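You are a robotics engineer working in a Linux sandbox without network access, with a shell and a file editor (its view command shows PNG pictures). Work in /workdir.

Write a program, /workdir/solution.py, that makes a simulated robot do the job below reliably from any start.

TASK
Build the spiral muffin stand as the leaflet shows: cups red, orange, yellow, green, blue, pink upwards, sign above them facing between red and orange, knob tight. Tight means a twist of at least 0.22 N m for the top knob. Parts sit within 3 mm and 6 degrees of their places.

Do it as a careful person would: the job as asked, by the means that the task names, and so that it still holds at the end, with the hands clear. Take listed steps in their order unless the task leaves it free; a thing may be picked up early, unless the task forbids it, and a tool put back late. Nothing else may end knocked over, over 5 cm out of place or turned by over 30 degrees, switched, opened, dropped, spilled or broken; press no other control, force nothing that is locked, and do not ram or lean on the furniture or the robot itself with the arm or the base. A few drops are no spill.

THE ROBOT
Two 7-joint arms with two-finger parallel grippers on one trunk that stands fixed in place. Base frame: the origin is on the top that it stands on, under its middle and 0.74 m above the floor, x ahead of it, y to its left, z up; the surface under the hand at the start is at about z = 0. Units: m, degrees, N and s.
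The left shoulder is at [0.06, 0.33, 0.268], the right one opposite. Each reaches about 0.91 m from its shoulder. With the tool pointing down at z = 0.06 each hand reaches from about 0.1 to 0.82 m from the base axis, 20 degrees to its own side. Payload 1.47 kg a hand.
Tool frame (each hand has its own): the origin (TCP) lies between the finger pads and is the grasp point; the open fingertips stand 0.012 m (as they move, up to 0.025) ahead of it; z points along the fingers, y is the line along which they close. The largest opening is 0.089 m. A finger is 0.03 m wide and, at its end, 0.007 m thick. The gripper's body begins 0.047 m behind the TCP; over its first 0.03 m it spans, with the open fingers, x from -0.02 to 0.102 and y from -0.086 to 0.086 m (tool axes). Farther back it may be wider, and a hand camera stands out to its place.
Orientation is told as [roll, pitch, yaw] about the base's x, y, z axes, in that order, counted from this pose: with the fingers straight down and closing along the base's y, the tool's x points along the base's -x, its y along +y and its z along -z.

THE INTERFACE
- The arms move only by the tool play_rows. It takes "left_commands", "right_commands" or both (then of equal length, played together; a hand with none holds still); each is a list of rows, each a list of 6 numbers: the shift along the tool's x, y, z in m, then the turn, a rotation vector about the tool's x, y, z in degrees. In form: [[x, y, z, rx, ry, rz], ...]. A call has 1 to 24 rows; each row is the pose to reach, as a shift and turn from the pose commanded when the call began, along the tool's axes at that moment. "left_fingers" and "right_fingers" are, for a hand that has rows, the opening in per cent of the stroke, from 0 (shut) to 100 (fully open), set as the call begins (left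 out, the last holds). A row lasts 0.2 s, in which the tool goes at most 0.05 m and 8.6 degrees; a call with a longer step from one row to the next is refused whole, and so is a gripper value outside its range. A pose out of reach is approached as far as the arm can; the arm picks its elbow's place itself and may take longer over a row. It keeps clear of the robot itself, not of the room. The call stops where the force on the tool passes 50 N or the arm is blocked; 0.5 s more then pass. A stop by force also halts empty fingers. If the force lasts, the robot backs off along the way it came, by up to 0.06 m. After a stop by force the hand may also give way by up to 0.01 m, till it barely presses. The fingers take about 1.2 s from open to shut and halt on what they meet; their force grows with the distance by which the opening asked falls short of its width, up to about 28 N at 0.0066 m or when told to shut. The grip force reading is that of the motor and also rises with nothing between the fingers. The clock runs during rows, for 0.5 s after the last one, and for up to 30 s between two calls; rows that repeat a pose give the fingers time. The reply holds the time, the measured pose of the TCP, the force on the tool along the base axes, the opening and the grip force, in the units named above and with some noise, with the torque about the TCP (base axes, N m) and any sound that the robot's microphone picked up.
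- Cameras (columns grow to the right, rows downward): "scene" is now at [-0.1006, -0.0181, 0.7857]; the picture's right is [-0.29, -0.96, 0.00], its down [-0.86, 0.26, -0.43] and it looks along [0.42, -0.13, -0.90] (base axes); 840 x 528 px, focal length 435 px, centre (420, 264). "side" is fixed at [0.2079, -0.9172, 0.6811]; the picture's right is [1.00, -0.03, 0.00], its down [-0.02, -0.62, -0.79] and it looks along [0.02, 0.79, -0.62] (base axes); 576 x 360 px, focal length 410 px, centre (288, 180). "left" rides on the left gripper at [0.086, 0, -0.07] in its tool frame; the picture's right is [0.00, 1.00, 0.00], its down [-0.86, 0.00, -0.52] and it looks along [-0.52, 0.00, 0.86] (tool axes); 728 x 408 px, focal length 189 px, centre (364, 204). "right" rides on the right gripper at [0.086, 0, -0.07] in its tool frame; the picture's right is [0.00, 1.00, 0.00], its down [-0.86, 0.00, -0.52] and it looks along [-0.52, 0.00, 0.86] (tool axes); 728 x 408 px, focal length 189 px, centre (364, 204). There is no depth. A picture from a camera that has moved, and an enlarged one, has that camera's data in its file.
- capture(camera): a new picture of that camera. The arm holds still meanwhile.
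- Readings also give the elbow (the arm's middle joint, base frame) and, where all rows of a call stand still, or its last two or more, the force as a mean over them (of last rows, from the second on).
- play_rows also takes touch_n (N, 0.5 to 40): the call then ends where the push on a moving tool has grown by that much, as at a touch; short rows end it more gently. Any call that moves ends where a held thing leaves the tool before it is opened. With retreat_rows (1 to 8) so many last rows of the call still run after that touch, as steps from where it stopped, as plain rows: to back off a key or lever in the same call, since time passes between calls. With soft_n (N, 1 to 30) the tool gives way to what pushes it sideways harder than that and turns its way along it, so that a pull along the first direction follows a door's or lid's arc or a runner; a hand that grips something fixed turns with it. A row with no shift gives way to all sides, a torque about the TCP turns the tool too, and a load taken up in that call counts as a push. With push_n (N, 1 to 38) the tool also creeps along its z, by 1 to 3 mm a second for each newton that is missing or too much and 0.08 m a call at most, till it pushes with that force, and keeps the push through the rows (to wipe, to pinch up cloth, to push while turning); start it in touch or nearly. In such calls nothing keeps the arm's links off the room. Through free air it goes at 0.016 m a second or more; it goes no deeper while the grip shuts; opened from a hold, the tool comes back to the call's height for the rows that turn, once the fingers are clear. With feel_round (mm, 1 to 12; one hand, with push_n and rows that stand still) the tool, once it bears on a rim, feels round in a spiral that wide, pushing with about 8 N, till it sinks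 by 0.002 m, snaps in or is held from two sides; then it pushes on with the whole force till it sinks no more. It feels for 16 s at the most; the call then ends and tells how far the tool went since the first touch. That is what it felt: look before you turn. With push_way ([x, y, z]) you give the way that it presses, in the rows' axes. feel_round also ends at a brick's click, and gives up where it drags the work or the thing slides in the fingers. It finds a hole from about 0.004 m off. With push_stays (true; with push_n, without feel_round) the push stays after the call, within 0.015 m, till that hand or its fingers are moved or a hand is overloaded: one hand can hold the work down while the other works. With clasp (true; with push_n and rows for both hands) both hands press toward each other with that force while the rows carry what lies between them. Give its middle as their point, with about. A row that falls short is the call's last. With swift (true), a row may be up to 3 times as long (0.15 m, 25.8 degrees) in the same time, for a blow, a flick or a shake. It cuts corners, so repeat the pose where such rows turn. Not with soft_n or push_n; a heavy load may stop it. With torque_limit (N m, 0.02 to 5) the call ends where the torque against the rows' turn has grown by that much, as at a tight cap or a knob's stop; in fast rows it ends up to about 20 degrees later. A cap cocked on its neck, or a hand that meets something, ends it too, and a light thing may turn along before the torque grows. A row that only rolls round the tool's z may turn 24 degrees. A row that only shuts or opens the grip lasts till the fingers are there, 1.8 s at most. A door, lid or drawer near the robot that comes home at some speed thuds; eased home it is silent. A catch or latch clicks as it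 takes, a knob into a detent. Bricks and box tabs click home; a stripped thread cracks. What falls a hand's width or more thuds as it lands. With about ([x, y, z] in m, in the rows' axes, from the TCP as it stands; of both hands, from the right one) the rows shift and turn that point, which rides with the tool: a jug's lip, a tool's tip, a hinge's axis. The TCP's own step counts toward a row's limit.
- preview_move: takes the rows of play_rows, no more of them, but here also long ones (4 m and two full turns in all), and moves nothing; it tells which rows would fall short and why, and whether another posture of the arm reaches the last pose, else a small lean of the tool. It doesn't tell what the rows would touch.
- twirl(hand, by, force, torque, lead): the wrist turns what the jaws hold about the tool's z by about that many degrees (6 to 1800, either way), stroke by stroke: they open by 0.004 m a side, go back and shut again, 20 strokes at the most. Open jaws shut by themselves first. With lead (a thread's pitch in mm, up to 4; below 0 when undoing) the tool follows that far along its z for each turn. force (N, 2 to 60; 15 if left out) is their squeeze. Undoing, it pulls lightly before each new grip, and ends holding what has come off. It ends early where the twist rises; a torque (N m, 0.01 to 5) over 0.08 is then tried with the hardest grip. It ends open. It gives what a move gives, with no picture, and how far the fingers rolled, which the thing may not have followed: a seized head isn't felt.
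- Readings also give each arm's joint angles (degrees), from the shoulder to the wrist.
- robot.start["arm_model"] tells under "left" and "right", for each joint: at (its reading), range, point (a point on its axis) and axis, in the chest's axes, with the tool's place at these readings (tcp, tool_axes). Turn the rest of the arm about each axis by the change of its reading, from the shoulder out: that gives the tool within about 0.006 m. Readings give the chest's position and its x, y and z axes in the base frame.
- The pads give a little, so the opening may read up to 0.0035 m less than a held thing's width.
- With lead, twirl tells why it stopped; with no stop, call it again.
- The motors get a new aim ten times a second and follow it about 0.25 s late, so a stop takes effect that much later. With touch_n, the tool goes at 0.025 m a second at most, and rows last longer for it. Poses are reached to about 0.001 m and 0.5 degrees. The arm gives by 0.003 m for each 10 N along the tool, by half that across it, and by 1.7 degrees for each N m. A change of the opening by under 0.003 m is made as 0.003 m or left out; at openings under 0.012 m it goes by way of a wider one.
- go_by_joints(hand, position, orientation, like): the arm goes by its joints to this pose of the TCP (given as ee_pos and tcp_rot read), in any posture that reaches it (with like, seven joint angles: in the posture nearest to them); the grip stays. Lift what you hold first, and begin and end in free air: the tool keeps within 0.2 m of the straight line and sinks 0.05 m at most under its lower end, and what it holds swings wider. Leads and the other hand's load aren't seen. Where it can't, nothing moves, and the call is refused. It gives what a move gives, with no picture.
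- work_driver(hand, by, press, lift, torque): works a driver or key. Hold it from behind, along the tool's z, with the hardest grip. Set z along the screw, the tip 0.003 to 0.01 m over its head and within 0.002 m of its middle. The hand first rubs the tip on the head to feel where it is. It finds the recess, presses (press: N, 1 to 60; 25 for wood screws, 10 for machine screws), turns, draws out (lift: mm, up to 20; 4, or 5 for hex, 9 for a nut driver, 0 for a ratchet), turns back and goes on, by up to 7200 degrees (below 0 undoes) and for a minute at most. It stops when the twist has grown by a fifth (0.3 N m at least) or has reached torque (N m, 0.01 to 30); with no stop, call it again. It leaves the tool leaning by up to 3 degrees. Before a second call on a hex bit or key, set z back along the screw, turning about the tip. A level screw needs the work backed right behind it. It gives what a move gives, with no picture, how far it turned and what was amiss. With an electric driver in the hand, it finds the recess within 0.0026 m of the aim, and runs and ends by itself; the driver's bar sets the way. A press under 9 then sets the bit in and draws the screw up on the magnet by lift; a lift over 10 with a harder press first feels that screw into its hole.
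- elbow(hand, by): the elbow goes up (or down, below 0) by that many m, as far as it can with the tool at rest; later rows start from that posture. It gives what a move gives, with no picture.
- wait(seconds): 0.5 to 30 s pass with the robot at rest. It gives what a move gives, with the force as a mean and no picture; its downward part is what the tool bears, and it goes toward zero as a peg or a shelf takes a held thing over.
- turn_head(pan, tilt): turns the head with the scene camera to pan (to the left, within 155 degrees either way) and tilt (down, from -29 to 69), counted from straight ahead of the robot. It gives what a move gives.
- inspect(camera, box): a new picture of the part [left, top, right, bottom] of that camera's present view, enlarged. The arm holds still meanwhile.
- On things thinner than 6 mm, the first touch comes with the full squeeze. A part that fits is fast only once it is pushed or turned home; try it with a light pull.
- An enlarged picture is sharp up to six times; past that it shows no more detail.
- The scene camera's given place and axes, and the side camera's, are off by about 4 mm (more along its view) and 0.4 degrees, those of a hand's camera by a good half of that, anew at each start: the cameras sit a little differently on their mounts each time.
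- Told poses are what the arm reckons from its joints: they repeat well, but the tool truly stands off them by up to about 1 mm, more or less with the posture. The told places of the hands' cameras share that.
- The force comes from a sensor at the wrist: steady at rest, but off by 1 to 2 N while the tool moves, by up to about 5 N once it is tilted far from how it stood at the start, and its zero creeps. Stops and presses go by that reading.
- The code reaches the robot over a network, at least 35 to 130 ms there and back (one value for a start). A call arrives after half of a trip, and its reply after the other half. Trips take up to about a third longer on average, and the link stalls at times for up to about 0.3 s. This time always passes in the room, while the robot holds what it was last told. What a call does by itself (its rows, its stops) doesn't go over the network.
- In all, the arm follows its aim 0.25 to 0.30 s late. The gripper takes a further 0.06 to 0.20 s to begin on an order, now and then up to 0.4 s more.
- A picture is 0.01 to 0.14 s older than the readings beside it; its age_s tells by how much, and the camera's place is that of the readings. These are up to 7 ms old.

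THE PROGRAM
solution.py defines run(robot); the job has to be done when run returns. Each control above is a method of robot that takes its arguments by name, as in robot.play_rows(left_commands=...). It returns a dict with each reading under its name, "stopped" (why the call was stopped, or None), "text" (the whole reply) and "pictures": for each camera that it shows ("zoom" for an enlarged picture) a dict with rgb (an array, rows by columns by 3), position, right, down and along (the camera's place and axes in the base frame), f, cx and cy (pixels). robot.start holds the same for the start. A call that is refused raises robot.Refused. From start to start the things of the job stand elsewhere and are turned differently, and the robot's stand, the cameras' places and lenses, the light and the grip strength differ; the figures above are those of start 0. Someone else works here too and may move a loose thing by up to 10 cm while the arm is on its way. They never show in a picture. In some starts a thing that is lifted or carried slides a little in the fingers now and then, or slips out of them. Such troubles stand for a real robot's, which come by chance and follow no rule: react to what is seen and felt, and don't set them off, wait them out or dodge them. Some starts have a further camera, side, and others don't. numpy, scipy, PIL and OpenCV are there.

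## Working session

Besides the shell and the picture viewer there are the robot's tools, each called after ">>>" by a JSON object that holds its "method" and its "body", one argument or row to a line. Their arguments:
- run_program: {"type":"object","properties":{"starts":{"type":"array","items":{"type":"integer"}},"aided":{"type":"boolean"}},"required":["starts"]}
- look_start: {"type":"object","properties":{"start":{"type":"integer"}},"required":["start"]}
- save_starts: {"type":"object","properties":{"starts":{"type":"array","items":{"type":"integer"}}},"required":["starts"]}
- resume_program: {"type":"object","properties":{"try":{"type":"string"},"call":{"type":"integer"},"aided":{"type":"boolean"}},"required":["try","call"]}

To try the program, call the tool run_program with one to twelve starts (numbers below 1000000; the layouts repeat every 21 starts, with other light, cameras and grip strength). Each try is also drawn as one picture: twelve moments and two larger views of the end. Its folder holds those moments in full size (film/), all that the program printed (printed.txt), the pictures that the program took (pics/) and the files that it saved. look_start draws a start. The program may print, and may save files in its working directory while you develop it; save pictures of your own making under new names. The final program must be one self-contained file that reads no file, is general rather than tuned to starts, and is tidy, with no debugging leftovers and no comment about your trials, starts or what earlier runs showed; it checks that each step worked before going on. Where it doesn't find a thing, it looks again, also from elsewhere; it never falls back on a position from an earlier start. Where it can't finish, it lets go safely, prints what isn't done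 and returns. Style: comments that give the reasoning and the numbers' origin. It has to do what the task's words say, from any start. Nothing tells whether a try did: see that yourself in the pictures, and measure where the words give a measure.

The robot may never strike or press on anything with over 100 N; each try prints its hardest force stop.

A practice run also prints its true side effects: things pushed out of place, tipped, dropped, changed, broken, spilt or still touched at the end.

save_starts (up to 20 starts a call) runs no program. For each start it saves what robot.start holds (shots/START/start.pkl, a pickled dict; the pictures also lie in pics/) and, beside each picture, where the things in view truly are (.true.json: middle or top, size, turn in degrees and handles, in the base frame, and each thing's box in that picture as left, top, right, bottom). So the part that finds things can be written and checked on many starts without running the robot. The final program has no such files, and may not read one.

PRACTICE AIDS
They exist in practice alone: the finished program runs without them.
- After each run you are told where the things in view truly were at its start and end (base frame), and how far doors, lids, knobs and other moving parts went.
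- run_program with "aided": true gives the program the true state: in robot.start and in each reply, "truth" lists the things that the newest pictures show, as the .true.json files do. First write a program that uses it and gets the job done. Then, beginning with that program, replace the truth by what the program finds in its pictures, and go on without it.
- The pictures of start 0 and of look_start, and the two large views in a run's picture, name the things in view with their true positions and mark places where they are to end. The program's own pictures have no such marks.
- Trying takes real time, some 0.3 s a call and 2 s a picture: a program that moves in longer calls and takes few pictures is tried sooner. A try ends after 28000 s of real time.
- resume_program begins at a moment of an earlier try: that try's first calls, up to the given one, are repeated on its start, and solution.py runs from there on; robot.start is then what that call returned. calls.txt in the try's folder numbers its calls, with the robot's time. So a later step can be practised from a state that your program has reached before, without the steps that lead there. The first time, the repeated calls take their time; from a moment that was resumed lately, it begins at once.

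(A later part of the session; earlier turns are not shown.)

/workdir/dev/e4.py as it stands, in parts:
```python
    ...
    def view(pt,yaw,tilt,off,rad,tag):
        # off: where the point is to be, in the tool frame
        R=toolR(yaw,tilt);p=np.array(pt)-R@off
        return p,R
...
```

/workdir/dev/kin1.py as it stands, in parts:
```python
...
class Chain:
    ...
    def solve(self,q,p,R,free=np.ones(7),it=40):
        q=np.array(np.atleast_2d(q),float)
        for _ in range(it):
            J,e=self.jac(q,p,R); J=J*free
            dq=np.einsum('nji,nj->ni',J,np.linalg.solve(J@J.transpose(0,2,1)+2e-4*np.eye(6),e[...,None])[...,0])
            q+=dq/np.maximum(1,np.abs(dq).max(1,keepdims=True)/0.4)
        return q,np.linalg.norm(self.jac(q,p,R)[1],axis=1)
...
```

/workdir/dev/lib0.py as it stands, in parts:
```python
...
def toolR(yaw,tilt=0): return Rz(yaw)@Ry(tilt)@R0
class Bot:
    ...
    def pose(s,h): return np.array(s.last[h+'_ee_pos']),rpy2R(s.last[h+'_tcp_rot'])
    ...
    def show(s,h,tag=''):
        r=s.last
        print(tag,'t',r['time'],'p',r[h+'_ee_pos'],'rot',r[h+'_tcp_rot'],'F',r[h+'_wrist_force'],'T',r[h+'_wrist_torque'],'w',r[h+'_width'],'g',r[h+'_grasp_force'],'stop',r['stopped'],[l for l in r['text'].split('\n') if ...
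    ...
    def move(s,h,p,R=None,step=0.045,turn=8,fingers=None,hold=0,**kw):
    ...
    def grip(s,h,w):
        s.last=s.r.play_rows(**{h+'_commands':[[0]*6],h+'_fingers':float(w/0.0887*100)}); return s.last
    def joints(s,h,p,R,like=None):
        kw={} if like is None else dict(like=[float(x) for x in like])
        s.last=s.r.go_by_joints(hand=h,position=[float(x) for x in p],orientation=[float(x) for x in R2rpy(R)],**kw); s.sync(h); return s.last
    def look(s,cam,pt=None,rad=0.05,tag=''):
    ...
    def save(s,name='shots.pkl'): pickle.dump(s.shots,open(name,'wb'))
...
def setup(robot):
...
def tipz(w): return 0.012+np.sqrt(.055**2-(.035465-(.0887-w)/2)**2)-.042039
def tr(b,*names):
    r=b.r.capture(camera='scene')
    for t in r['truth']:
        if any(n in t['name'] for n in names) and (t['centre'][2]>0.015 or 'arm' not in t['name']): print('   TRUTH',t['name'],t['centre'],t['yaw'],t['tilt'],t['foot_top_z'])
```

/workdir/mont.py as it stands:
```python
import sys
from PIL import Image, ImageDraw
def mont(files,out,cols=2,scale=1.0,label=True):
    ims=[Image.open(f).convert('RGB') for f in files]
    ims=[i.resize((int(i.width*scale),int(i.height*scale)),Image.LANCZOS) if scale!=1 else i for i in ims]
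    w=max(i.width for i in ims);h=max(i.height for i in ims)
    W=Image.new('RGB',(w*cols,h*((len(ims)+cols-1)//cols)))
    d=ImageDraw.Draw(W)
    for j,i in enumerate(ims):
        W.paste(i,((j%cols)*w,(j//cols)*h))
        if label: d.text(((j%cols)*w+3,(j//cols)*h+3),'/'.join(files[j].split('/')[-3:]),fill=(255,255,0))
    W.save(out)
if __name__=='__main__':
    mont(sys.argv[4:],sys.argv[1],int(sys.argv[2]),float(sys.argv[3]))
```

```bash
cd /workdir; cut -c1-230 runs/008_start18/printed.txt | head -32; python3 mont.py /tmp/a.png 3 0.7 $(ls runs/008_start18/pics/*zoom.png | head -18)
```

```text
down t 15.6 p [0.1322, -0.0776, 0.031] rot [0.0, -36.0, 119.9] F [-1.0, -0.4, 0.8] T [-0.02, -0.16, -0.09] w 0.056 g 0.1 stop None []
grip t 17.0 p [0.1323, -0.0776, 0.031] rot [0.0, -36.0, 119.9] F [-0.6, -0.4, 1.6] T [-0.04, -0.14, -0.07] w 0.0348 g 27.8 stop None []
up t 19.0 p [0.1323, -0.0785, 0.3013] rot [0.1, -36.0, 120.0] F [-0.7, -0.2, -0.4] T [-0.04, -0.13, -0.07] w 0.0348 g 27.7 stop None []
over t 21.7 p [0.2915, -0.0077, 0.2795] rot [0.1, -35.8, 104.0] F [-0.6, -0.7, -0.5] T [0.01, -0.1, -0.07] w 0.0348 g 27.8 stop None []
   TRUTH stand foot [0.29, 0.0, 0.122] -90.0 0 [0.0, 0.243]
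   TRUTH thick collar [0.29, -0.001, 0.257] 30.0 0 [0.248, 0.266]
z 0.235 t 23.3 p [0.292, -0.0072, 0.266] rot [0.1, -35.8, 104.0] F [-0.7, -0.6, -0.4] T [-0.01, -0.11, -0.07] w 0.0348 g 27.4 stop None []
z 0.225 t 24.5 p [0.2922, -0.0071, 0.2558] rot [0.1, -35.8, 104.0] F [-0.6, -0.7, -0.3] T [-0.01, -0.11, -0.07] w 0.0348 g 28.0 stop None []
z 0.215 t 25.5 p [0.2914, -0.0071, 0.2457] rot [0.2, -35.8, 103.9] F [-0.7, -0.6, -0.4] T [0.0, -0.1, -0.07] w 0.0348 g 27.9 stop None []
z 0.200 t 26.8 p [0.2916, -0.007, 0.2313] rot [0.1, -35.8, 103.9] F [-0.7, -0.8, -0.5] T [0.03, -0.1, -0.07] w 0.0348 g 27.3 stop None []
z 0.170 t 28.6 p [0.2917, -0.0069, 0.2006] rot [0.1, -35.8, 104.0] F [-0.8, -0.6, -0.4] T [-0.01, -0.12, -0.08] w 0.0348 g 28.1 stop None []
z 0.120 t 31.5 p [0.2919, -0.0072, 0.1512] rot [0.1, -35.8, 103.9] F [-0.7, -0.7, -0.5] T [0.01, -0.09, -0.06] w 0.0348 g 28.1 stop None []
z 0.070 t 34.1 p [0.2918, -0.0069, 0.1011] rot [0.1, -35.8, 103.9] F [-0.8, -0.8, -0.6] T [0.03, -0.11, -0.07] w 0.0348 g 27.7 stop None []
z 0.020 t 37.0 p [0.2916, -0.0069, 0.0531] rot [0.1, -35.8, 104.0] F [-1.0, -0.7, 1.0] T [0.02, -0.11, -0.07] w 0.0348 g 27.7 stop stopped in row 10 (right hand): the force on the tool changed by as much as was asked; the commande
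bottom at 0.022116869302594568
   TRUTH stand foot [0.29, 0.0, 0.122] -90.0 0 [0.0, 0.243]
   TRUTH thick collar [0.29, 0.0, 0.031] 30.0 0 [0.022, 0.04]
open t 38.5 p [0.2916, -0.0069, 0.0531] rot [0.1, -35.8, 104.0] F [-0.8, -0.6, 0.9] T [0.0, -0.11, -0.08] w 0.0524 g 0.1 stop None []
   TRUTH stand foot [0.29, 0.0, 0.122] -90.0 0 [0.0, 0.243]
   TRUTH thick collar [0.29, 0.0, 0.031] 30.0 0 [0.022, 0.04]
down t 47.8 p [0.2446, -0.1325, 0.038] rot [0.2, -36.1, 133.0] F [-0.9, 0.1, 0.8] T [-0.06, -0.15, -0.04] w 0.0492 g 0.0 stop None []
grip t 49.2 p [0.2448, -0.1327, 0.0381] rot [0.2, -36.1, 133.0] F [-0.8, 0.3, 1.1] T [-0.07, -0.16, -0.04] w 0.03 g 28.7 stop None []
up t 51.0 p [0.245, -0.1328, 0.3079] rot [0.1, -36.1, 133.0] F [-0.8, 0.3, 0.6] T [-0.08, -0.15, -0.04] w 0.03 g 27.7 stop None []
over t 53.5 p [0.2941, -0.0074, 0.2861] rot [0.0, -36.1, 120.3] F [-1.0, -0.4, 0.6] T [-0.01, -0.15, -0.09] w 0.03 g 28.0 stop None []
   TRUTH stand foot [0.29, 0.0, 0.122] -90.0 0 [0.0, 0.243]
   TRUTH stand arm [0.291, -0.043, 0.261] -89.0 0 [0.248, 0.274]
z 0.235 t 55.1 p [0.294, -0.0066, 0.2732] rot [0.0, -36.1, 120.3] F [-0.9, -0.4, 0.5] T [0.0, -0.14, -0.08] w 0.03 g 28.2 stop None []
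z 0.225 t 56.3 p [0.2938, -0.007, 0.2637] rot [0.0, -36.1, 120.3] F [-0.8, -0.4, 0.5] T [-0.01, -0.13, -0.08] w 0.03 g 28.4 stop None []
z 0.215 t 57.6 p [0.2939, -0.0065, 0.2537] rot [0.0, -36.1, 120.3] F [-0.6, -0.4, 0.5] T [0.0, -0.11, -0.06] w 0.03 g 27.8 stop None []
z 0.200 t 58.8 p [0.2941, -0.0064, 0.2381] rot [0.0, -36.1, 120.3] F [-0.7, -0.2, 0.4] T [-0.02, -0.12, -0.06] w 0.03 g 27.4 stop None []
z 0.170 t 60.9 p [0.294, -0.0066, 0.2083] rot [0.0, -36.1, 120.2] F [-0.7, -0.3, 0.7] T [-0.02, -0.13, -0.07] w 0.03 g 27.6 stop None []
z 0.120 t 63.5 p [0.2938, -0.0066, 0.1583] rot [0.0, -36.1, 120.3] F [-0.8, -0.2, 0.4] T [-0.02, -0.13, -0.07] w 0.03 g 28.2 stop None []
```

View /tmp/a.png

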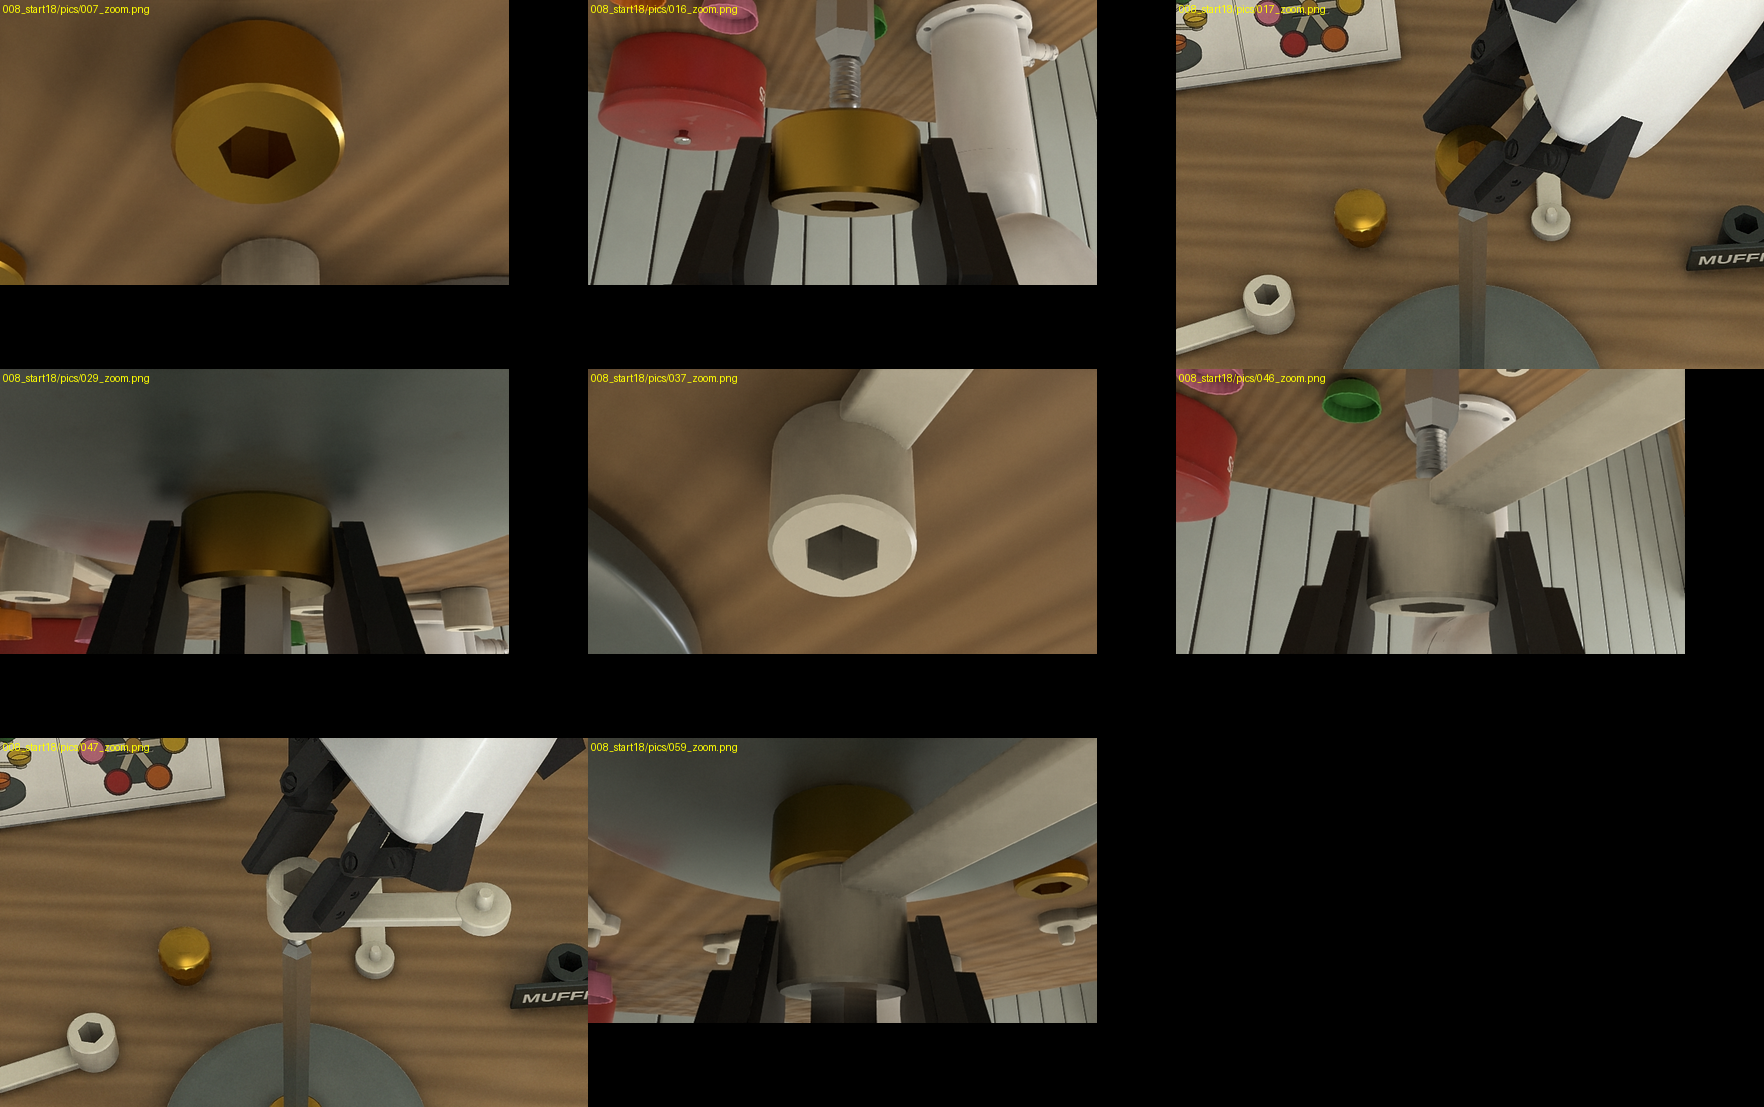

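```bash
cd /workdir; cat > dev/e6.py <<'E'
def run(robot):
    b,C,go=setup(robot)
    b.look('scene');h='right'
    c=np.array([0.314,-0.347,0]);R=toolR(90)
    zt=0.010+tipz(.058)
    go(h,c+[0,0,.3],R);b.move(h,c+[0,0,.08],fingers=90);b.look(h,c+[0,0,.014],0.04,'cup')
    b.move(h,c+[0,0,zt],hold=1);b.show(h)
    for w in(.061,.058,.055,.052):b.grip(h,w);b.show(h,'grip')
    b.move(h,c+[0,0,.2]);b.show(h,'up');b.look(h,c+[0,0,.2-zt+.014],0.04,'heldcup');tr(b,'red')
    b.move(h,[.36,-.15,.42])
    go('left',[.40,0.0,.36],toolR(-70,-65))
    b.look('left',[.36,-.15,.40],0.035,'under')
    b.move('left',[.40,0.0,.33],toolR(-110,-65),hold=1)
    b.look('left',[.36,-.15,.40],0.035,'under')
    go('left',[.42,0.12,.33],toolR(180))
    k=np.array([0.43,0.085,0.02])
    for yaw,tilt,off in((180,0,(.0,0,.09)),(240,0,(0,0,.09)),(300,-36,(0,0,.07))):
        R2=toolR(yaw,tilt);b.move('left',k-R2@off,R2,hold=2);b.look('left',k,0.035,'knob')
    b.move('left',[.42,0.2,.33],toolR(240))
    a=np.radians(-89.3);peg=np.array([.29+.085*np.cos(a),.085*np.sin(a),0])
    b.move(h,peg+[0,0,.4]);b.move(h,peg+[0,0,zt+.065],hold=2);b.look(h,peg+[0,0,.06],0.04,'cupover');b.look('scene',peg+[0,0,.06],0.05,'cupover');tr(b,'red')
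    r=b.move(h,peg+[0,0,zt+.04],step=0.003,touch_n=3);b.show(h,'touch');print('bottom',b.pose(h)[0][2]-zt);tr(b,'red','arm','foot')
    b.move(h,b.cmd[h][0],push_n=8,hold=8);b.show(h,'push');print('bottom',b.pose(h)[0][2]-zt);tr(b,'red','arm','foot')
    b.look('scene',peg+[0,0,.06],0.05,'cupon')
    b.grip(h,.075);b.move(h,peg+[0,0,.3]);tr(b,'red','arm','foot')
    b.save()
E
cat dev/lib0.py dev/kin1.py dev/e6.py > solution.py
```

```text
(no output)
```

>>> {"method": "resume_program", "body": {
  "try": "008_start18",
  "call": 55,
  "aided": true
}}

```text
start 18: the program ran to its end; ended at 117 s after 38 calls; force stops 0; side effects: none; picture: runs/009_start18/film.png
truly, at the start (base frame, m): stand foot middle [0.29, 0.0, 0.122], turned -90.0 degrees; thick collar middle [0.129, -0.071, 0.009], turned 46.0 degrees; stand arm middle [0.127, 0.217, 0.013], turned 48.0 degrees; red muffin cup middle [0.314, -0.347, 0.014], turned -93.0 degrees; stand arm middle [0.238, 0.173, 0.013], turned 71.0 degrees; orange muffin cup middle [0.413, 0.309, 0.014], turned 91.0 degrees; stand arm middle [0.344, 0.167, 0.013], turned 110.0 degrees; yellow muffin cup middle [0.485, -0.271, 0.014], turned -80.0 degrees; stand arm middle [0.101, 0.028, 0.013], turned 76.0 degrees; green muffin cup middle [0.196, 0.32, 0.014], turned -93.0 degrees; stand arm middle [0.471, -0.052, 0.013], turned -179.0 degrees; blue muffin cup middle [0.159, -0.232, 0.014], turned -96.0 degrees; stand arm middle [0.249, -0.167, 0.013], turned -77.0 degrees; pink muffin cup middle [0.327, 0.334, 0.014], turned -84.0 degrees; name sign middle [0.409, -0.177, 0.013], turned -86.0 degrees; thin collar middle [0.17, 0.032, 0.004], turned -159.0 degrees
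truly, at the end (base frame, m): stand foot middle [0.29, 0.0, 0.122], turned -90.0 degrees; thick collar middle [0.29, 0.0, 0.031], turned 30.0 degrees; stand arm middle [0.127, 0.217, 0.013], turned 48.0 degrees; red muffin cup middle [0.29, -0.085, 0.059], turned -94.0 degrees; stand arm middle [0.238, 0.173, 0.013], turned 71.0 degrees; orange muffin cup middle [0.413, 0.309, 0.014], turned 91.0 degrees; stand arm middle [0.344, 0.167, 0.013], turned 110.0 degrees; yellow muffin cup middle [0.485, -0.271, 0.014], turned -80.0 degrees; stand arm middle [0.101, 0.028, 0.013], turned 76.0 degrees; green muffin cup middle [0.196, 0.32, 0.014], turned -93.0 degrees; stand arm middle [0.471, -0.052, 0.013], turned -179.0 degrees; blue muffin cup middle [0.159, -0.232, 0.014], turned -96.0 degrees; stand arm middle [0.29, -0.042, 0.052], turned -90.0 degrees; pink muffin cup middle [0.327, 0.334, 0.014], turned -84.0 degrees; name sign middle [0.409, -0.177, 0.013], turned -86.0 degrees; thin collar middle [0.17, 0.032, 0.004], turned -159.0 degrees
 t 77.9 p [0.3133, -0.3464, 0.0313] rot [0.1, 0.0, 89.8] F [0.2, -0.2, 0.2] T [0.03, 0.03, 0.0] w 0.0796 g 0.1 stop None []
grip t 79.1 p [0.3134, -0.3475, 0.0312] rot [0.1, 0.0, 89.8] F [0.1, -0.2, 0.2] T [0.04, 0.0, 0.0] w 0.0616 g 0.0 stop None []
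grip t 80.5 p [0.3133, -0.3475, 0.0312] rot [0.1, 0.0, 89.8] F [0.1, -0.3, 0.1] T [0.04, 0.02, 0.0] w 0.0584 g 0.2 stop None []
grip t 81.9 p [0.3134, -0.3475, 0.0315] rot [0.0, 0.0, 89.8] F [0.0, -0.2, 0.1] T [0.03, 0.0, 0.0] w 0.0576 g 17.3 stop None []
grip t 82.8 p [0.3134, -0.3475, 0.0315] rot [0.0, 0.0, 89.8] F [0.0, -0.2, 0.1] T [0.03, 0.0, 0.0] w 0.0576 g 16.9 stop None []
up t 84.2 p [0.3138, -0.3465, 0.2006] rot [0.0, 0.0, 89.8] F [0.1, -0.1, 0.6] T [0.03, 0.01, 0.0] w 0.0576 g 17.4 stop None []
   TRUTH red muffin cup [0.314, -0.346, 0.183] -93.0 0 [0.169, 0.197]
   TRUTH red muffin cup [0.29, -0.085, 0.079] -93.0 0 [0.065, 0.093]
touch t 110.2 p [0.2915, -0.0854, 0.0766] rot [0.1, 0.0, 89.8] F [-0.1, -1.0, 1.4] T [0.05, 0.02, 0.0] w 0.0576 g 17.0 stop stopped in row 9 (right hand): the force on the tool changed by as much as was asked; the commanded pose now lies on the row's line, as far along as the tool got ["stopped in row 9 (right hand): the force on the tool changed by as much as was asked; the commanded pose now lies on the row's line, as far along as the tool got"]
bottom 0.045449286433698416
   TRUTH stand foot [0.29, 0.0, 0.122] -90.0 0 [0.0, 0.243]
   TRUTH red muffin cup [0.291, -0.085, 0.059] -93.0 0 [0.045, 0.073]
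   TRUTH stand arm [0.291, -0.042, 0.052] -89.0 2 [0.037, 0.067]
push t 112.8 p [0.2919, -0.0853, 0.0752] rot [0.0, -0.1, 89.7] F [-0.8, -3.6, 7.7] T [0.05, 0.03, 0.01] w 0.0576 g 17.3 stop None []
bottom 0.04404928643369842
   TRUTH stand foot [0.29, 0.0, 0.122] -90.0 0 [0.0, 0.243]
   TRUTH red muffin cup [0.292, -0.085, 0.058] -93.0 0 [0.044, 0.072]
   TRUTH stand arm [0.291, -0.041, 0.051] -89.0 3 [0.036, 0.067]
   TRUTH stand foot [0.29, 0.0, 0.122] -90.0 0 [0.0, 0.243]
   TRUTH red muffin cup [0.29, -0.085, 0.059] -94.0 1 [0.045, 0.074]
   TRUTH stand arm [0.29, -0.042, 0.052] -90.0 1 [0.038, 0.067]
```

```bash
cd /workdir; ls runs; d=$(ls -d runs/009*); python3 mont.py /tmp/a.png 3 0.7 $(ls $d/pics/*zoom.png | tail -10)
```

```text
002_start0
003_start0
004_start0
005_start18
006_start18
007_start18
008_start18
009_start18
```

View /tmp/a.png

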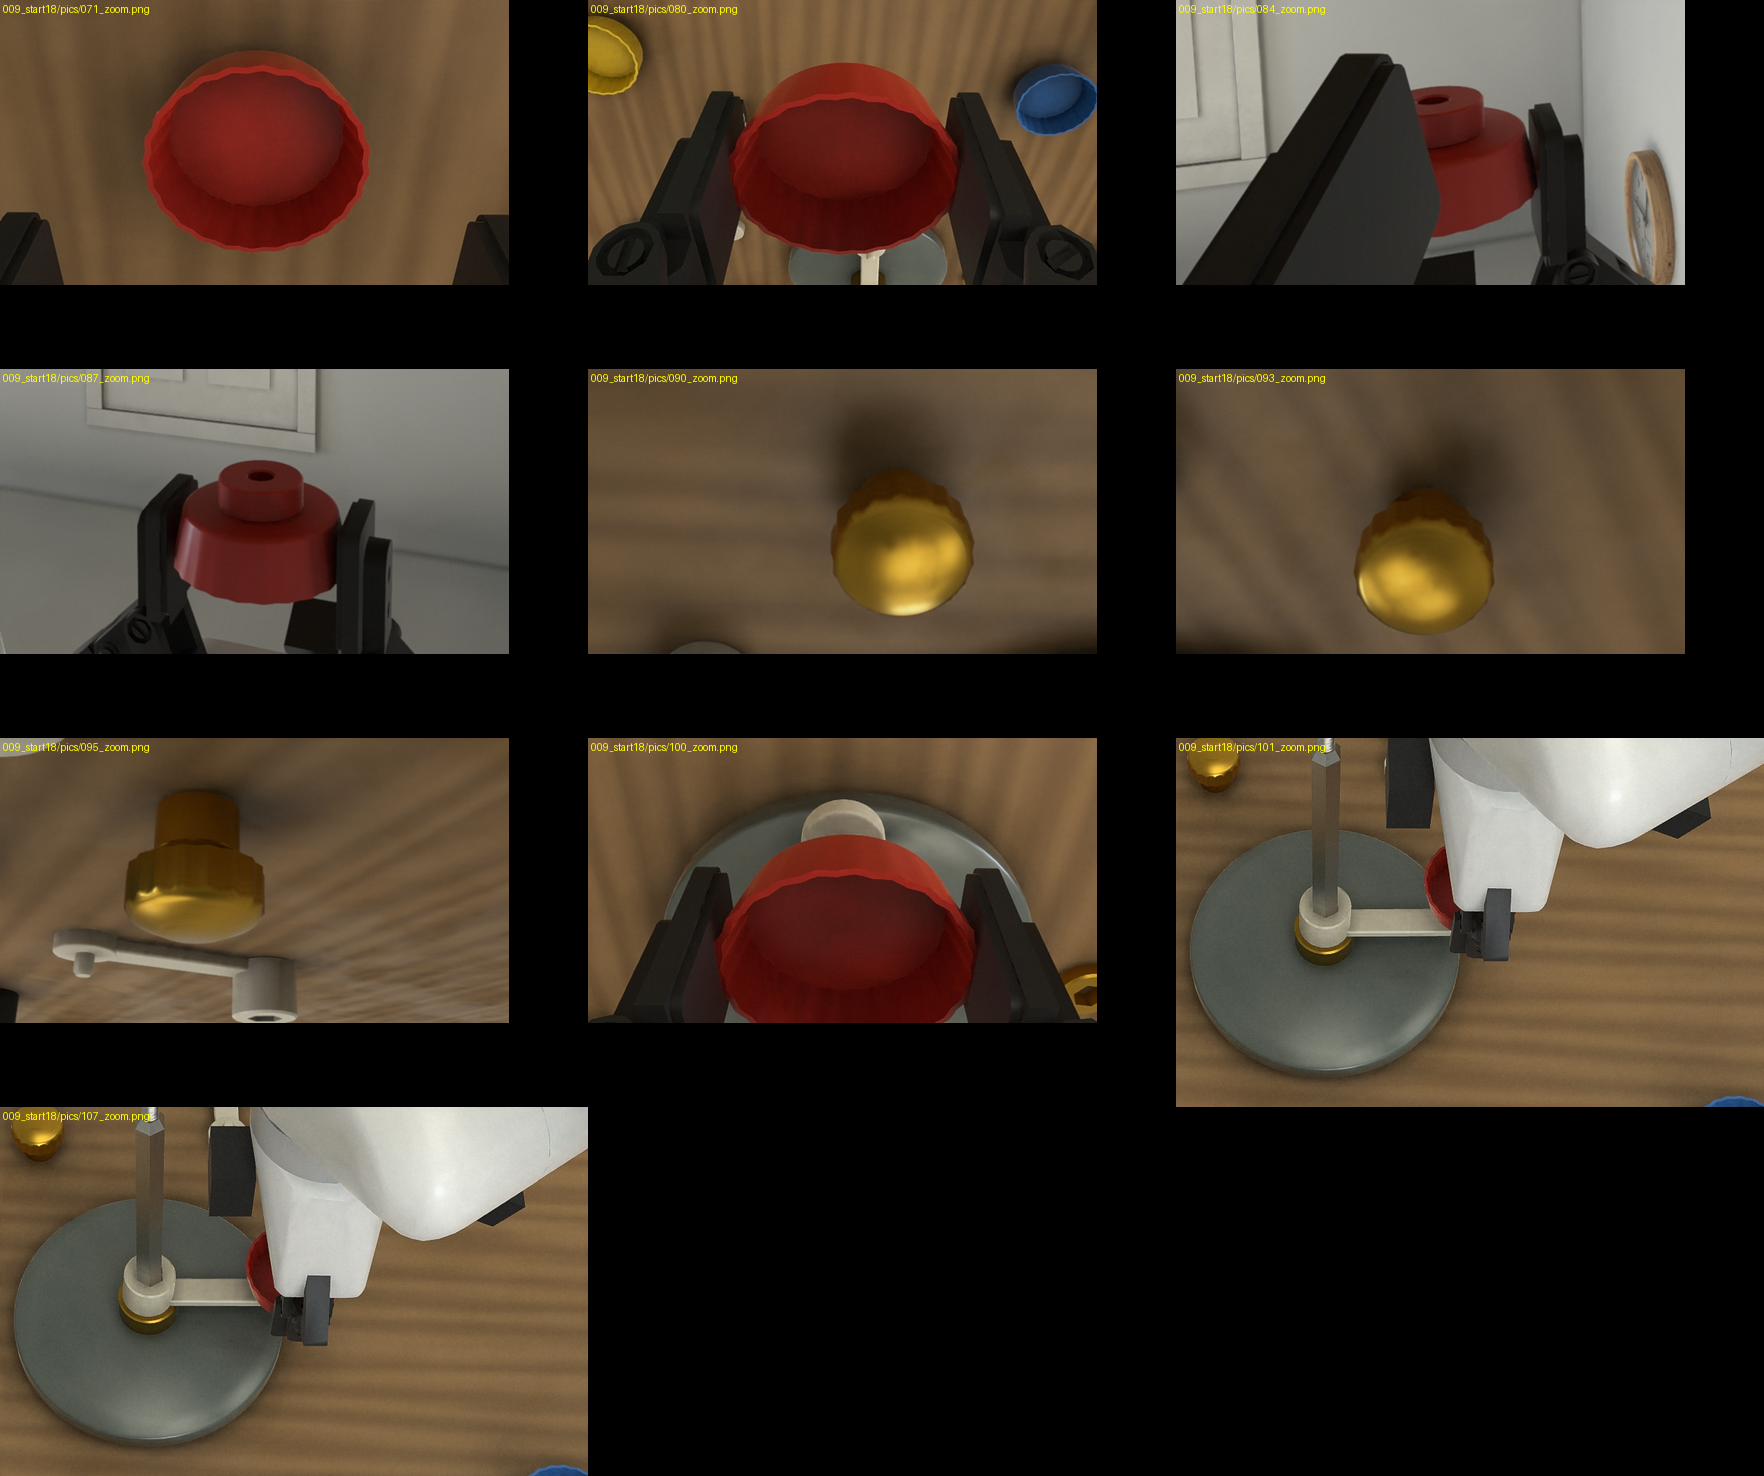

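```bash
mkdir -p /workdir/src; cd /workdir; cat > src/a_base.py <<'E'
import itertools

import cv2
import numpy as np
from scipy import ndimage
from scipy.spatial import ConvexHull
from scipy.spatial.transform import Rotation

# ---------------------------------------------------------------------------------------------
# Poses: 4 x 4 matrices in metres; angles are degrees unless a name or docstring says otherwise.
# ---------------------------------------------------------------------------------------------
HANDS = ("left", "right")
TOOL_DOWN = np.diag([-1.0, 1.0, -1.0])  # the tool's axes at roll = pitch = yaw = 0
UP = np.array([0.0, 0.0, 1.0])


def pose_of(position=(0, 0, 0), axes=np.eye(3)):
    pose = np.eye(4)
    pose[:3, :3], pose[:3, 3] = axes, position
    return pose


def turn(axis, angle):
    return Rotation.from_euler(axis, angle, degrees=True).as_matrix()


def upright(x, y, z, yaw):
    return pose_of((x, y, z), turn("z", yaw))


def nudge(change):
    """The pose for a shift (first three numbers) and a rotation vector (last three)."""
    return pose_of(change[:3], Rotation.from_rotvec(change[3:6], degrees=True).as_matrix())


def change_of(pose):
    return np.r_[pose[:3, 3], Rotation.from_matrix(pose[:3, :3]).as_rotvec(degrees=True)]


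def shifted(pose, shift):
    return pose_of(pose[:3, 3] + shift, pose[:3, :3])


def inverse(pose):
    return pose_of(-pose[:3, 3] @ pose[:3, :3], pose[:3, :3].T)


def apply(pose, points):
    return np.asarray(points) @ pose[:3, :3].T + pose[:3, 3]


def yaw_of(pose):
    return np.degrees(np.arctan2(pose[1, 0] - pose[0, 1], pose[0, 0] + pose[1, 1]))


def lean_of(pose):
    return np.degrees(np.arccos(np.clip(pose[2, 2], -1, 1)))


def wrap(angle, period=360.0):
    return (angle + period / 2) % period - period / 2


def heading(angle):
    angle = np.radians(angle)
    return np.stack([np.cos(angle), np.sin(angle), np.zeros_like(angle)], -1)


def unit(vectors):
    return vectors / np.maximum(np.linalg.norm(vectors, axis=-1, keepdims=True), 1e-12)


def apart(a, b):
    """The level distance between two poses."""
    return np.linalg.norm(a[:2, 3] - b[:2, 3])

E
cat > src/b_shape.py <<'E'

# ---------------------------------------------------------------------------------------------
# Shapes: the edges that a camera can see of a thing, and the convex solids that hide them.
# ---------------------------------------------------------------------------------------------
class Shape:
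    """A thing in its own frame, built from convex solids. Sizes are given in millimetres."""

    def __init__(self, spacing=1.5):
        self.spacing = spacing
        self.points, self.tangents = np.empty((0, 3)), np.empty((0, 3))
        self.solids, self.cones, self.corners = [], [], []

    def _add_edge(self, points, tangents):
        self.points = np.r_[self.points, points / 1000]
        self.tangents = np.r_[self.tangents, unit(tangents)]

    def _add_solid(self, corners):
        planes = np.unique(ConvexHull(corners / 1000).equations.round(7), axis=0)
        planes[:, 3] += 0.00012  # a little smaller, so that a solid does not hide its own edges
        self.solids.append(planes)
        self.corners.append(corners / 1000)

    def line(self, a, b):
        count = int(np.linalg.norm(b - a) / self.spacing)
        share = (np.arange(count)[:, None] + 0.5) / max(count, 1)
        self._add_edge(a + share * (b - a), np.tile(b - a, (count, 1)))
        return self

    def outline(self, corners):
        for a, b in zip(corners, np.roll(corners, 1, 0)):
            self.line(a, b)
        return self

    def circle(self, radius, z, x=0.0):
        angles = np.linspace(0, 360, int(2 * np.pi * radius / self.spacing), endpoint=False)
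        self._add_edge(heading(angles) * radius + (x, 0, z), heading(angles + 90))
        return self

    def turned(self, profile, x=0.0):
        """A convex solid of revolution from its (radius, height) corners, lowest first."""
        ring = heading(np.arange(0, 360, 15.0))
        self._add_solid(np.concatenate([ring * radius + (x, 0, z) for radius, z in profile]))
        for radius, z in profile:
            self.circle(radius, z, x)
        self.cones += [np.r_[x, low, high] / 1000 for low, high in zip(profile, profile[1:])]
        return self

    def prism(self, low, high):
        self._add_solid(np.r_[low, high])
        for a, b in zip(low, high):
            self.line(a, b)
        return self.outline(low).outline(high)

    def box(self, xs, ys, zs):
        plan = [(xs[0], ys[0]), (xs[1], ys[0]), (xs[1], ys[1]), (xs[0], ys[1])]
        return self.prism(*(np.c_[plan, np.full(4, float(z))] for z in zs))

    def hides(self, points, eye):
        """Which points lie behind or inside this thing, seen from the eye (own frame)."""
        hidden = np.zeros(len(points), bool)
        for planes in self.solids:
            start = points @ planes[:, :3].T + planes[:, 3]
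            slope = eye @ planes[:, :3].T + planes[:, 3] - start
            crossing = -start / np.where(np.abs(slope) < 1e-12, 1e-12, slope)
            enters = np.where(slope < 0, crossing, 0).max(1).clip(0)
            hidden |= enters < np.where(slope >= 0, crossing, 1).min(1).clip(None, 1)
        return hidden

    def edges(self, eye):
        """Points and directions of the edges and round flanks that the eye sees (own frame)."""
        points, tangents = [self.points], [self.tangents]
        for x, r0, z0, r1, z1 in self.cones:
            count = int(1000 * np.hypot(r1 - r0, z1 - z0) / self.spacing)
            reach = max(np.hypot(eye[0] - x, eye[1]), 1e-9)
            # The sight line grazes a cone where its radius, carried on to the eye's height,
            # is the eye's distance from the axis times the cosine of the angle between them.
            cosine = (r0 + (r1 - r0) * (eye[2] - z0) / (z1 - z0)) / reach
            for side in (-1, 1) if count and abs(cosine) < 1 else ():
                out = heading(np.degrees(np.arctan2(eye[1], eye[0] - x) + side * np.arccos(cosine)))
                a, b = out * r0 + (x, 0, z0), out * r1 + (x, 0, z1)
                points.append(a + (np.arange(count)[:, None] + 0.5) / count * (b - a))
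                tangents.append(np.tile(unit(b - a), (count, 1)))
        points, tangents = np.concatenate(points), np.concatenate(tangents)
        seen = ~self.hides(points, eye)
        return points[seen], tangents[seen]


def hexagon(across_flats, z, yaw=0.0):
    """Corners of a hexagon with a flat facing along yaw."""
    return heading(np.arange(30, 390, 60.0) + yaw) * across_flats / np.sqrt(3) + (0, 0, z)

E
cat > dev/vis0.py <<'E'
class View:
    def __init__(self, picture, camera, mount=np.zeros(6)):
        self.camera, self.rgb = camera, picture["rgb"]
        self.f, self.centre = picture["f"], np.array([picture["cx"], picture["cy"]]) - 0.5
        axes = np.c_[picture["right"], picture["down"], picture["along"]]
        self.told = pose_of(picture["position"], Rotation.from_matrix(axes).as_matrix())
        self.pose = self.told @ nudge(mount)
        light = cv2.GaussianBlur(np.log(self.rgb.astype(np.float32) + 25), (0, 0), 1.3)
        mix = np.float32([[1 / 3, 1 / 3, 1 / 3], [1, -1, 0], [0.5, 0.5, -1]])
        self.features = cv2.transform(light, mix)
        self.blockers=[]
    def pixels(self, local):
        return self.centre + self.f * local[..., :2] / np.maximum(local[..., 2:], 1e-4)
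    def project(self,points): return self.pixels(apply(inverse(self.pose),points))
    def edges(self,shape,pose,margin=4):
        eye=self.pose[:3,3]
        points,tangents=shape.edges(apply(inverse(pose),eye))
        world=apply(pose,points)
        uv=self.project(world)
        seen=((uv>margin)&(uv<np.array(self.rgb.shape[1::-1])-margin)).all(1)
        for other,place in self.blockers:
            seen&=~other.hides(apply(inverse(place),world),apply(inverse(place),eye))
        along=unit(self.project(apply(pose,points+1e-4*tangents))-uv)
        return points[seen],uv[seen],np.c_[-along[seen,1],along[seen,0]]
    def match(self,uv,normals,reach):
        steps=np.arange(-reach-2,reach+3.)
        at=uv[:,None]+steps[:,None]*normals[:,None]
        side=2*np.c_[normals[:,1],-normals[:,0]][:,None]
        profile=sum(cv2.remap(self.features,(at+k*side).astype(np.float32),None,cv2.INTER_LINEAR,borderMode=cv2.BORDER_REPLICATE) for k in(-1,0,1))/3
        slope=np.linalg.norm(profile[:,2:]-profile[:,:-2],axis=2)/2
        a,b,c=slope[:,:-2],slope[:,1:-1],slope[:,2:]
        steps=steps[2:-2]
        worth=np.where((b>=a)&(b>c),b,0)**.5*np.exp(-0.7*(steps/reach)**2)
        best=worth.argmax(1)[:,None]
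        a,b,c,worth=(np.take_along_axis(v,best,1)[:,0] for v in(a,b,c,worth))
        offset=steps[best[:,0]]+np.clip(0.5*(a-c)/np.minimum(a-2*b+c,-1e-9),-.5,.5)
        return offset,np.where(worth>0,b,0)
def draw(view,shape,pose,im=None):
    im=view.rgb[...,::-1].copy() if im is None else im
    p,uv,n=view.edges(shape,pose)
    for u in uv: cv2.circle(im,(int(round(u[0]*4)),int(round(u[1]*4))),3,(0,255,0),-1,cv2.LINE_AA,2)
    return im
def grid(ims,cols,out='/tmp/a.png',w=606,h=340):
    ims=[cv2.resize(i,(w,h),interpolation=cv2.INTER_AREA) for i in ims]
    while len(ims)%cols:ims.append(ims[0]*0)
    cv2.imwrite(out,np.vstack([np.hstack(ims[i:i+cols]) for i in range(0,len(ims),cols)]))
E
cat > dev/dims.py <<'E'
import pickle,sys
for f in('src/a_base.py','src/b_shape.py','dev/vis0.py'):exec(open(f).read())
from scipy.optimize import least_squares
from scipy.spatial import cKDTree
np.set_printoptions(precision=2,suppress=True,linewidth=200)
def post(d): return Shape(.5).prism(hexagon(d['af'],205),hexagon(d['af'],d['z1'])).prism(hexagon(d['af'],d['z1']),hexagon(d['af2'],d['z2'])).turned([(d['rs'],d['z2']),(d['rs'],d['z3']),(d['rt'],d['z4'])])
def foot(d): return Shape(4).turned([(d['rf'],0),(d['rf'],d['zf'])])
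def arm(d): return Shape(1).turned([(15,0),(15,26-d['ch']),(15-d['ch'],26)]).outline(hexagon(d['hole'],26)).box((0,85),(-d['bw'],d['bw']),(0,d['bz'])).turned([(d['rd'],0),(d['rd'],d['zd'])],d['L']).turned([(d['rp'],d['zd']),(d['rp'],d['zp']-2),(d['rp2'],d['zp'])],d['L'])
def sign(d): return Shape(1).turned([(15,0),(15,26-d['ch']),(15-d['ch'],26)]).outline(hexagon(d['hole'],26,30)).box((d['s0'],d['s1']),(-d['sw'],d['sw']),(d['sz0'],d['sz1']))
def cup(d): return Shape(1.5).turned([(13,0),(13,d['cz'])]).turned([(d['cr0'],d['cz']),(d['cr1'],28)]).circle(d['cr2'],28)
def thick(d): return Shape(1).turned([(18,0),(18,18-d['ch2']),(18-d['ch2'],18)]).outline(hexagon(d['hole'],18))
D=dict(af=14,z1=222,af2=9,z2=229,rs=4,z3=241,rt=3,z4=243,rf=82,zf=5,ch=.8,hole=14.6,bw=7,bz=6,rd=13,zd=7,L=85,rp=3.5,zp=14,rp2=2.5,s0=14,s1=18,sw=38,sz0=0,sz1=26,cz=9,cr0=25,cr1=28.8,cr2=27.3,ch2=.8)
S=pickle.load(open('runs/007_start18/shots.pkl','rb'));S2=pickle.load(open('runs/008_start18/shots.pkl','rb'))
a=np.radians(-77)
parts={'post':[290,0,-90],'arm':[249-41.5*np.cos(a),-167-41.5*np.sin(a),-77],'sign':[410.5,-177,-176],'cup':[314,-347,0],'thick':[129,-71,46]}
obs=[]
for s in S:
    if s['tag']=='post':obs+=[(s,post,'post'),(s,foot,'post')]
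    elif s['tag'] in parts:obs.append((s,globals()[s['tag']],s['tag']))
obs+=[(S2[1],thick,'thick'),(S2[5],arm,'arm'),(S[4],arm,'arm'),(S[4],sign,'sign'),(S[6],thick,'thick')]
obs=[(View(s['pic'],'right'),f,n) for s,f,n in obs]
keys=list(D);x0=np.r_[np.zeros(6),np.concatenate(list(parts.values())),list(D.values())].astype(float);x=x0.copy()
def unpack(x):
    return x[:6]*[.001,.001,.001,1,1,1],{n:upright(x[6+3*i]/1e3,x[7+3*i]/1e3,0,x[8+3*i]) for i,n in enumerate(parts)},dict(zip(keys,x[6+3*len(parts):]))
def samples(x):
    m,P,d=unpack(x);sh={f:f(d) for f in set(o[1] for o in obs)};out=[]
    for v,f,n in obs:
        v.pose=v.told@nudge(m);out.append(v.edges(sh[f],P[n]))
    return out
for it,reach in enumerate((25,25,16,10,6,4,3,3)):
    base=samples(x);r=[];w=[]
    for (v,f,n),(p,uv,nn) in zip(obs,base):
        if not len(uv):continue
        o,s=v.match(uv,nn,reach);r.append(o);w.append(np.clip(s/.02,0,1))
    r=np.concatenate(r);w=np.concatenate(w);J=np.zeros((len(r),len(x)))
    for k in range(len(x)):
        if it<2 and k>=6+3*len(parts):continue
        y=x.copy();y[k]+=.002;col=[]
        for (p,uv,nn),(p2,uv2,_) in zip(base,samples(y)):
            if not len(uv):continue
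            dd,i=cKDTree(p2).query(p);col.append(np.where(dd<1e-5,((uv2[i]-uv)*nn).sum(1),0)/.002)
        J[:,k]=np.concatenate(col)
    dx=np.zeros(len(x));lam=np.full(len(x),3.)
    for _ in range(10):
        W=w/(1+((r-J@dx)/(reach/4))**2)/(reach/4)**2
        dx=np.linalg.solve(J.T@(W[:,None]*J)+np.diag(lam),J.T@(W*r)-lam*(x-x0))
    x+=dx;print(reach,np.median(np.abs(r)),x[:6])
m,P,d=unpack(x);print(x[6:21].reshape(-1,3));print({k:round(float(v),2) for k,v in d.items()})
samples(x)
grid([draw(obs[i][0],obs[i][1](d),P[obs[i][2]]) for i in(0,6,8,11,12,14,17,18,20)],3)
E
time python3 dev/dims.py
```

```text
25 6.106369189918041 [-0.19  0.41  0.71 -0.15 -0.04 -0.14]
25 2.3664654046297073 [-0.28  0.61  1.38 -0.16 -0.01 -0.17]
16 1.767722636461258 [-0.19  0.92  1.24 -0.11 -0.04 -0.21]
10 0.9229715168476105 [-0.2   0.96  1.2  -0.1  -0.04 -0.2 ]
6 0.8494592308998108 [-0.19  1.    1.17 -0.1  -0.04 -0.21]
4 0.7881023734807968 [-0.17  1.04  1.11 -0.1  -0.04 -0.22]
3 0.7539553642272949 [-0.15  1.05  1.09 -0.1  -0.05 -0.22]
3 0.7260725200176239 [-0.15  1.06  1.08 -0.1  -0.05 -0.23]
[[ 290.11   -0.81  -89.85]
 [ 240.22 -127.56  -76.84]
 [ 411.22 -177.56 -176.  ]
 [ 314.4  -346.98    0.  ]
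 [ 129.36  -71.42   46.1 ]]
{'af': 14.06, 'z1': 223.67, 'af2': 8.78, 'z2': 229.99, 'rs': 4.05, 'z3': 240.89, 'rt': 2.98, 'z4': 243.8, 'rf': 84.27, 'zf': 5.82, 'ch': 0.1, 'hole': 14.42, 'bw': 8.2, 'bz': 5.52, 'rd': 12.92, 'zd': 7.02, 'L': 84.93, 'rp': 3.85, 'zp': 16.41, 'rp2': 2.79, 's0': 14.47, 's1': 17.43, 'sw': 37.76, 'sz0': 0.56, 'sz1': 26.09, 'cz': 11.87, 'cr0': 25.53, 'cr1': 28.32, 'cr2': 28.27, 'ch2': 0.9}
real	0m18.992s
user	0m19.520s
sys	0m0.377s
```

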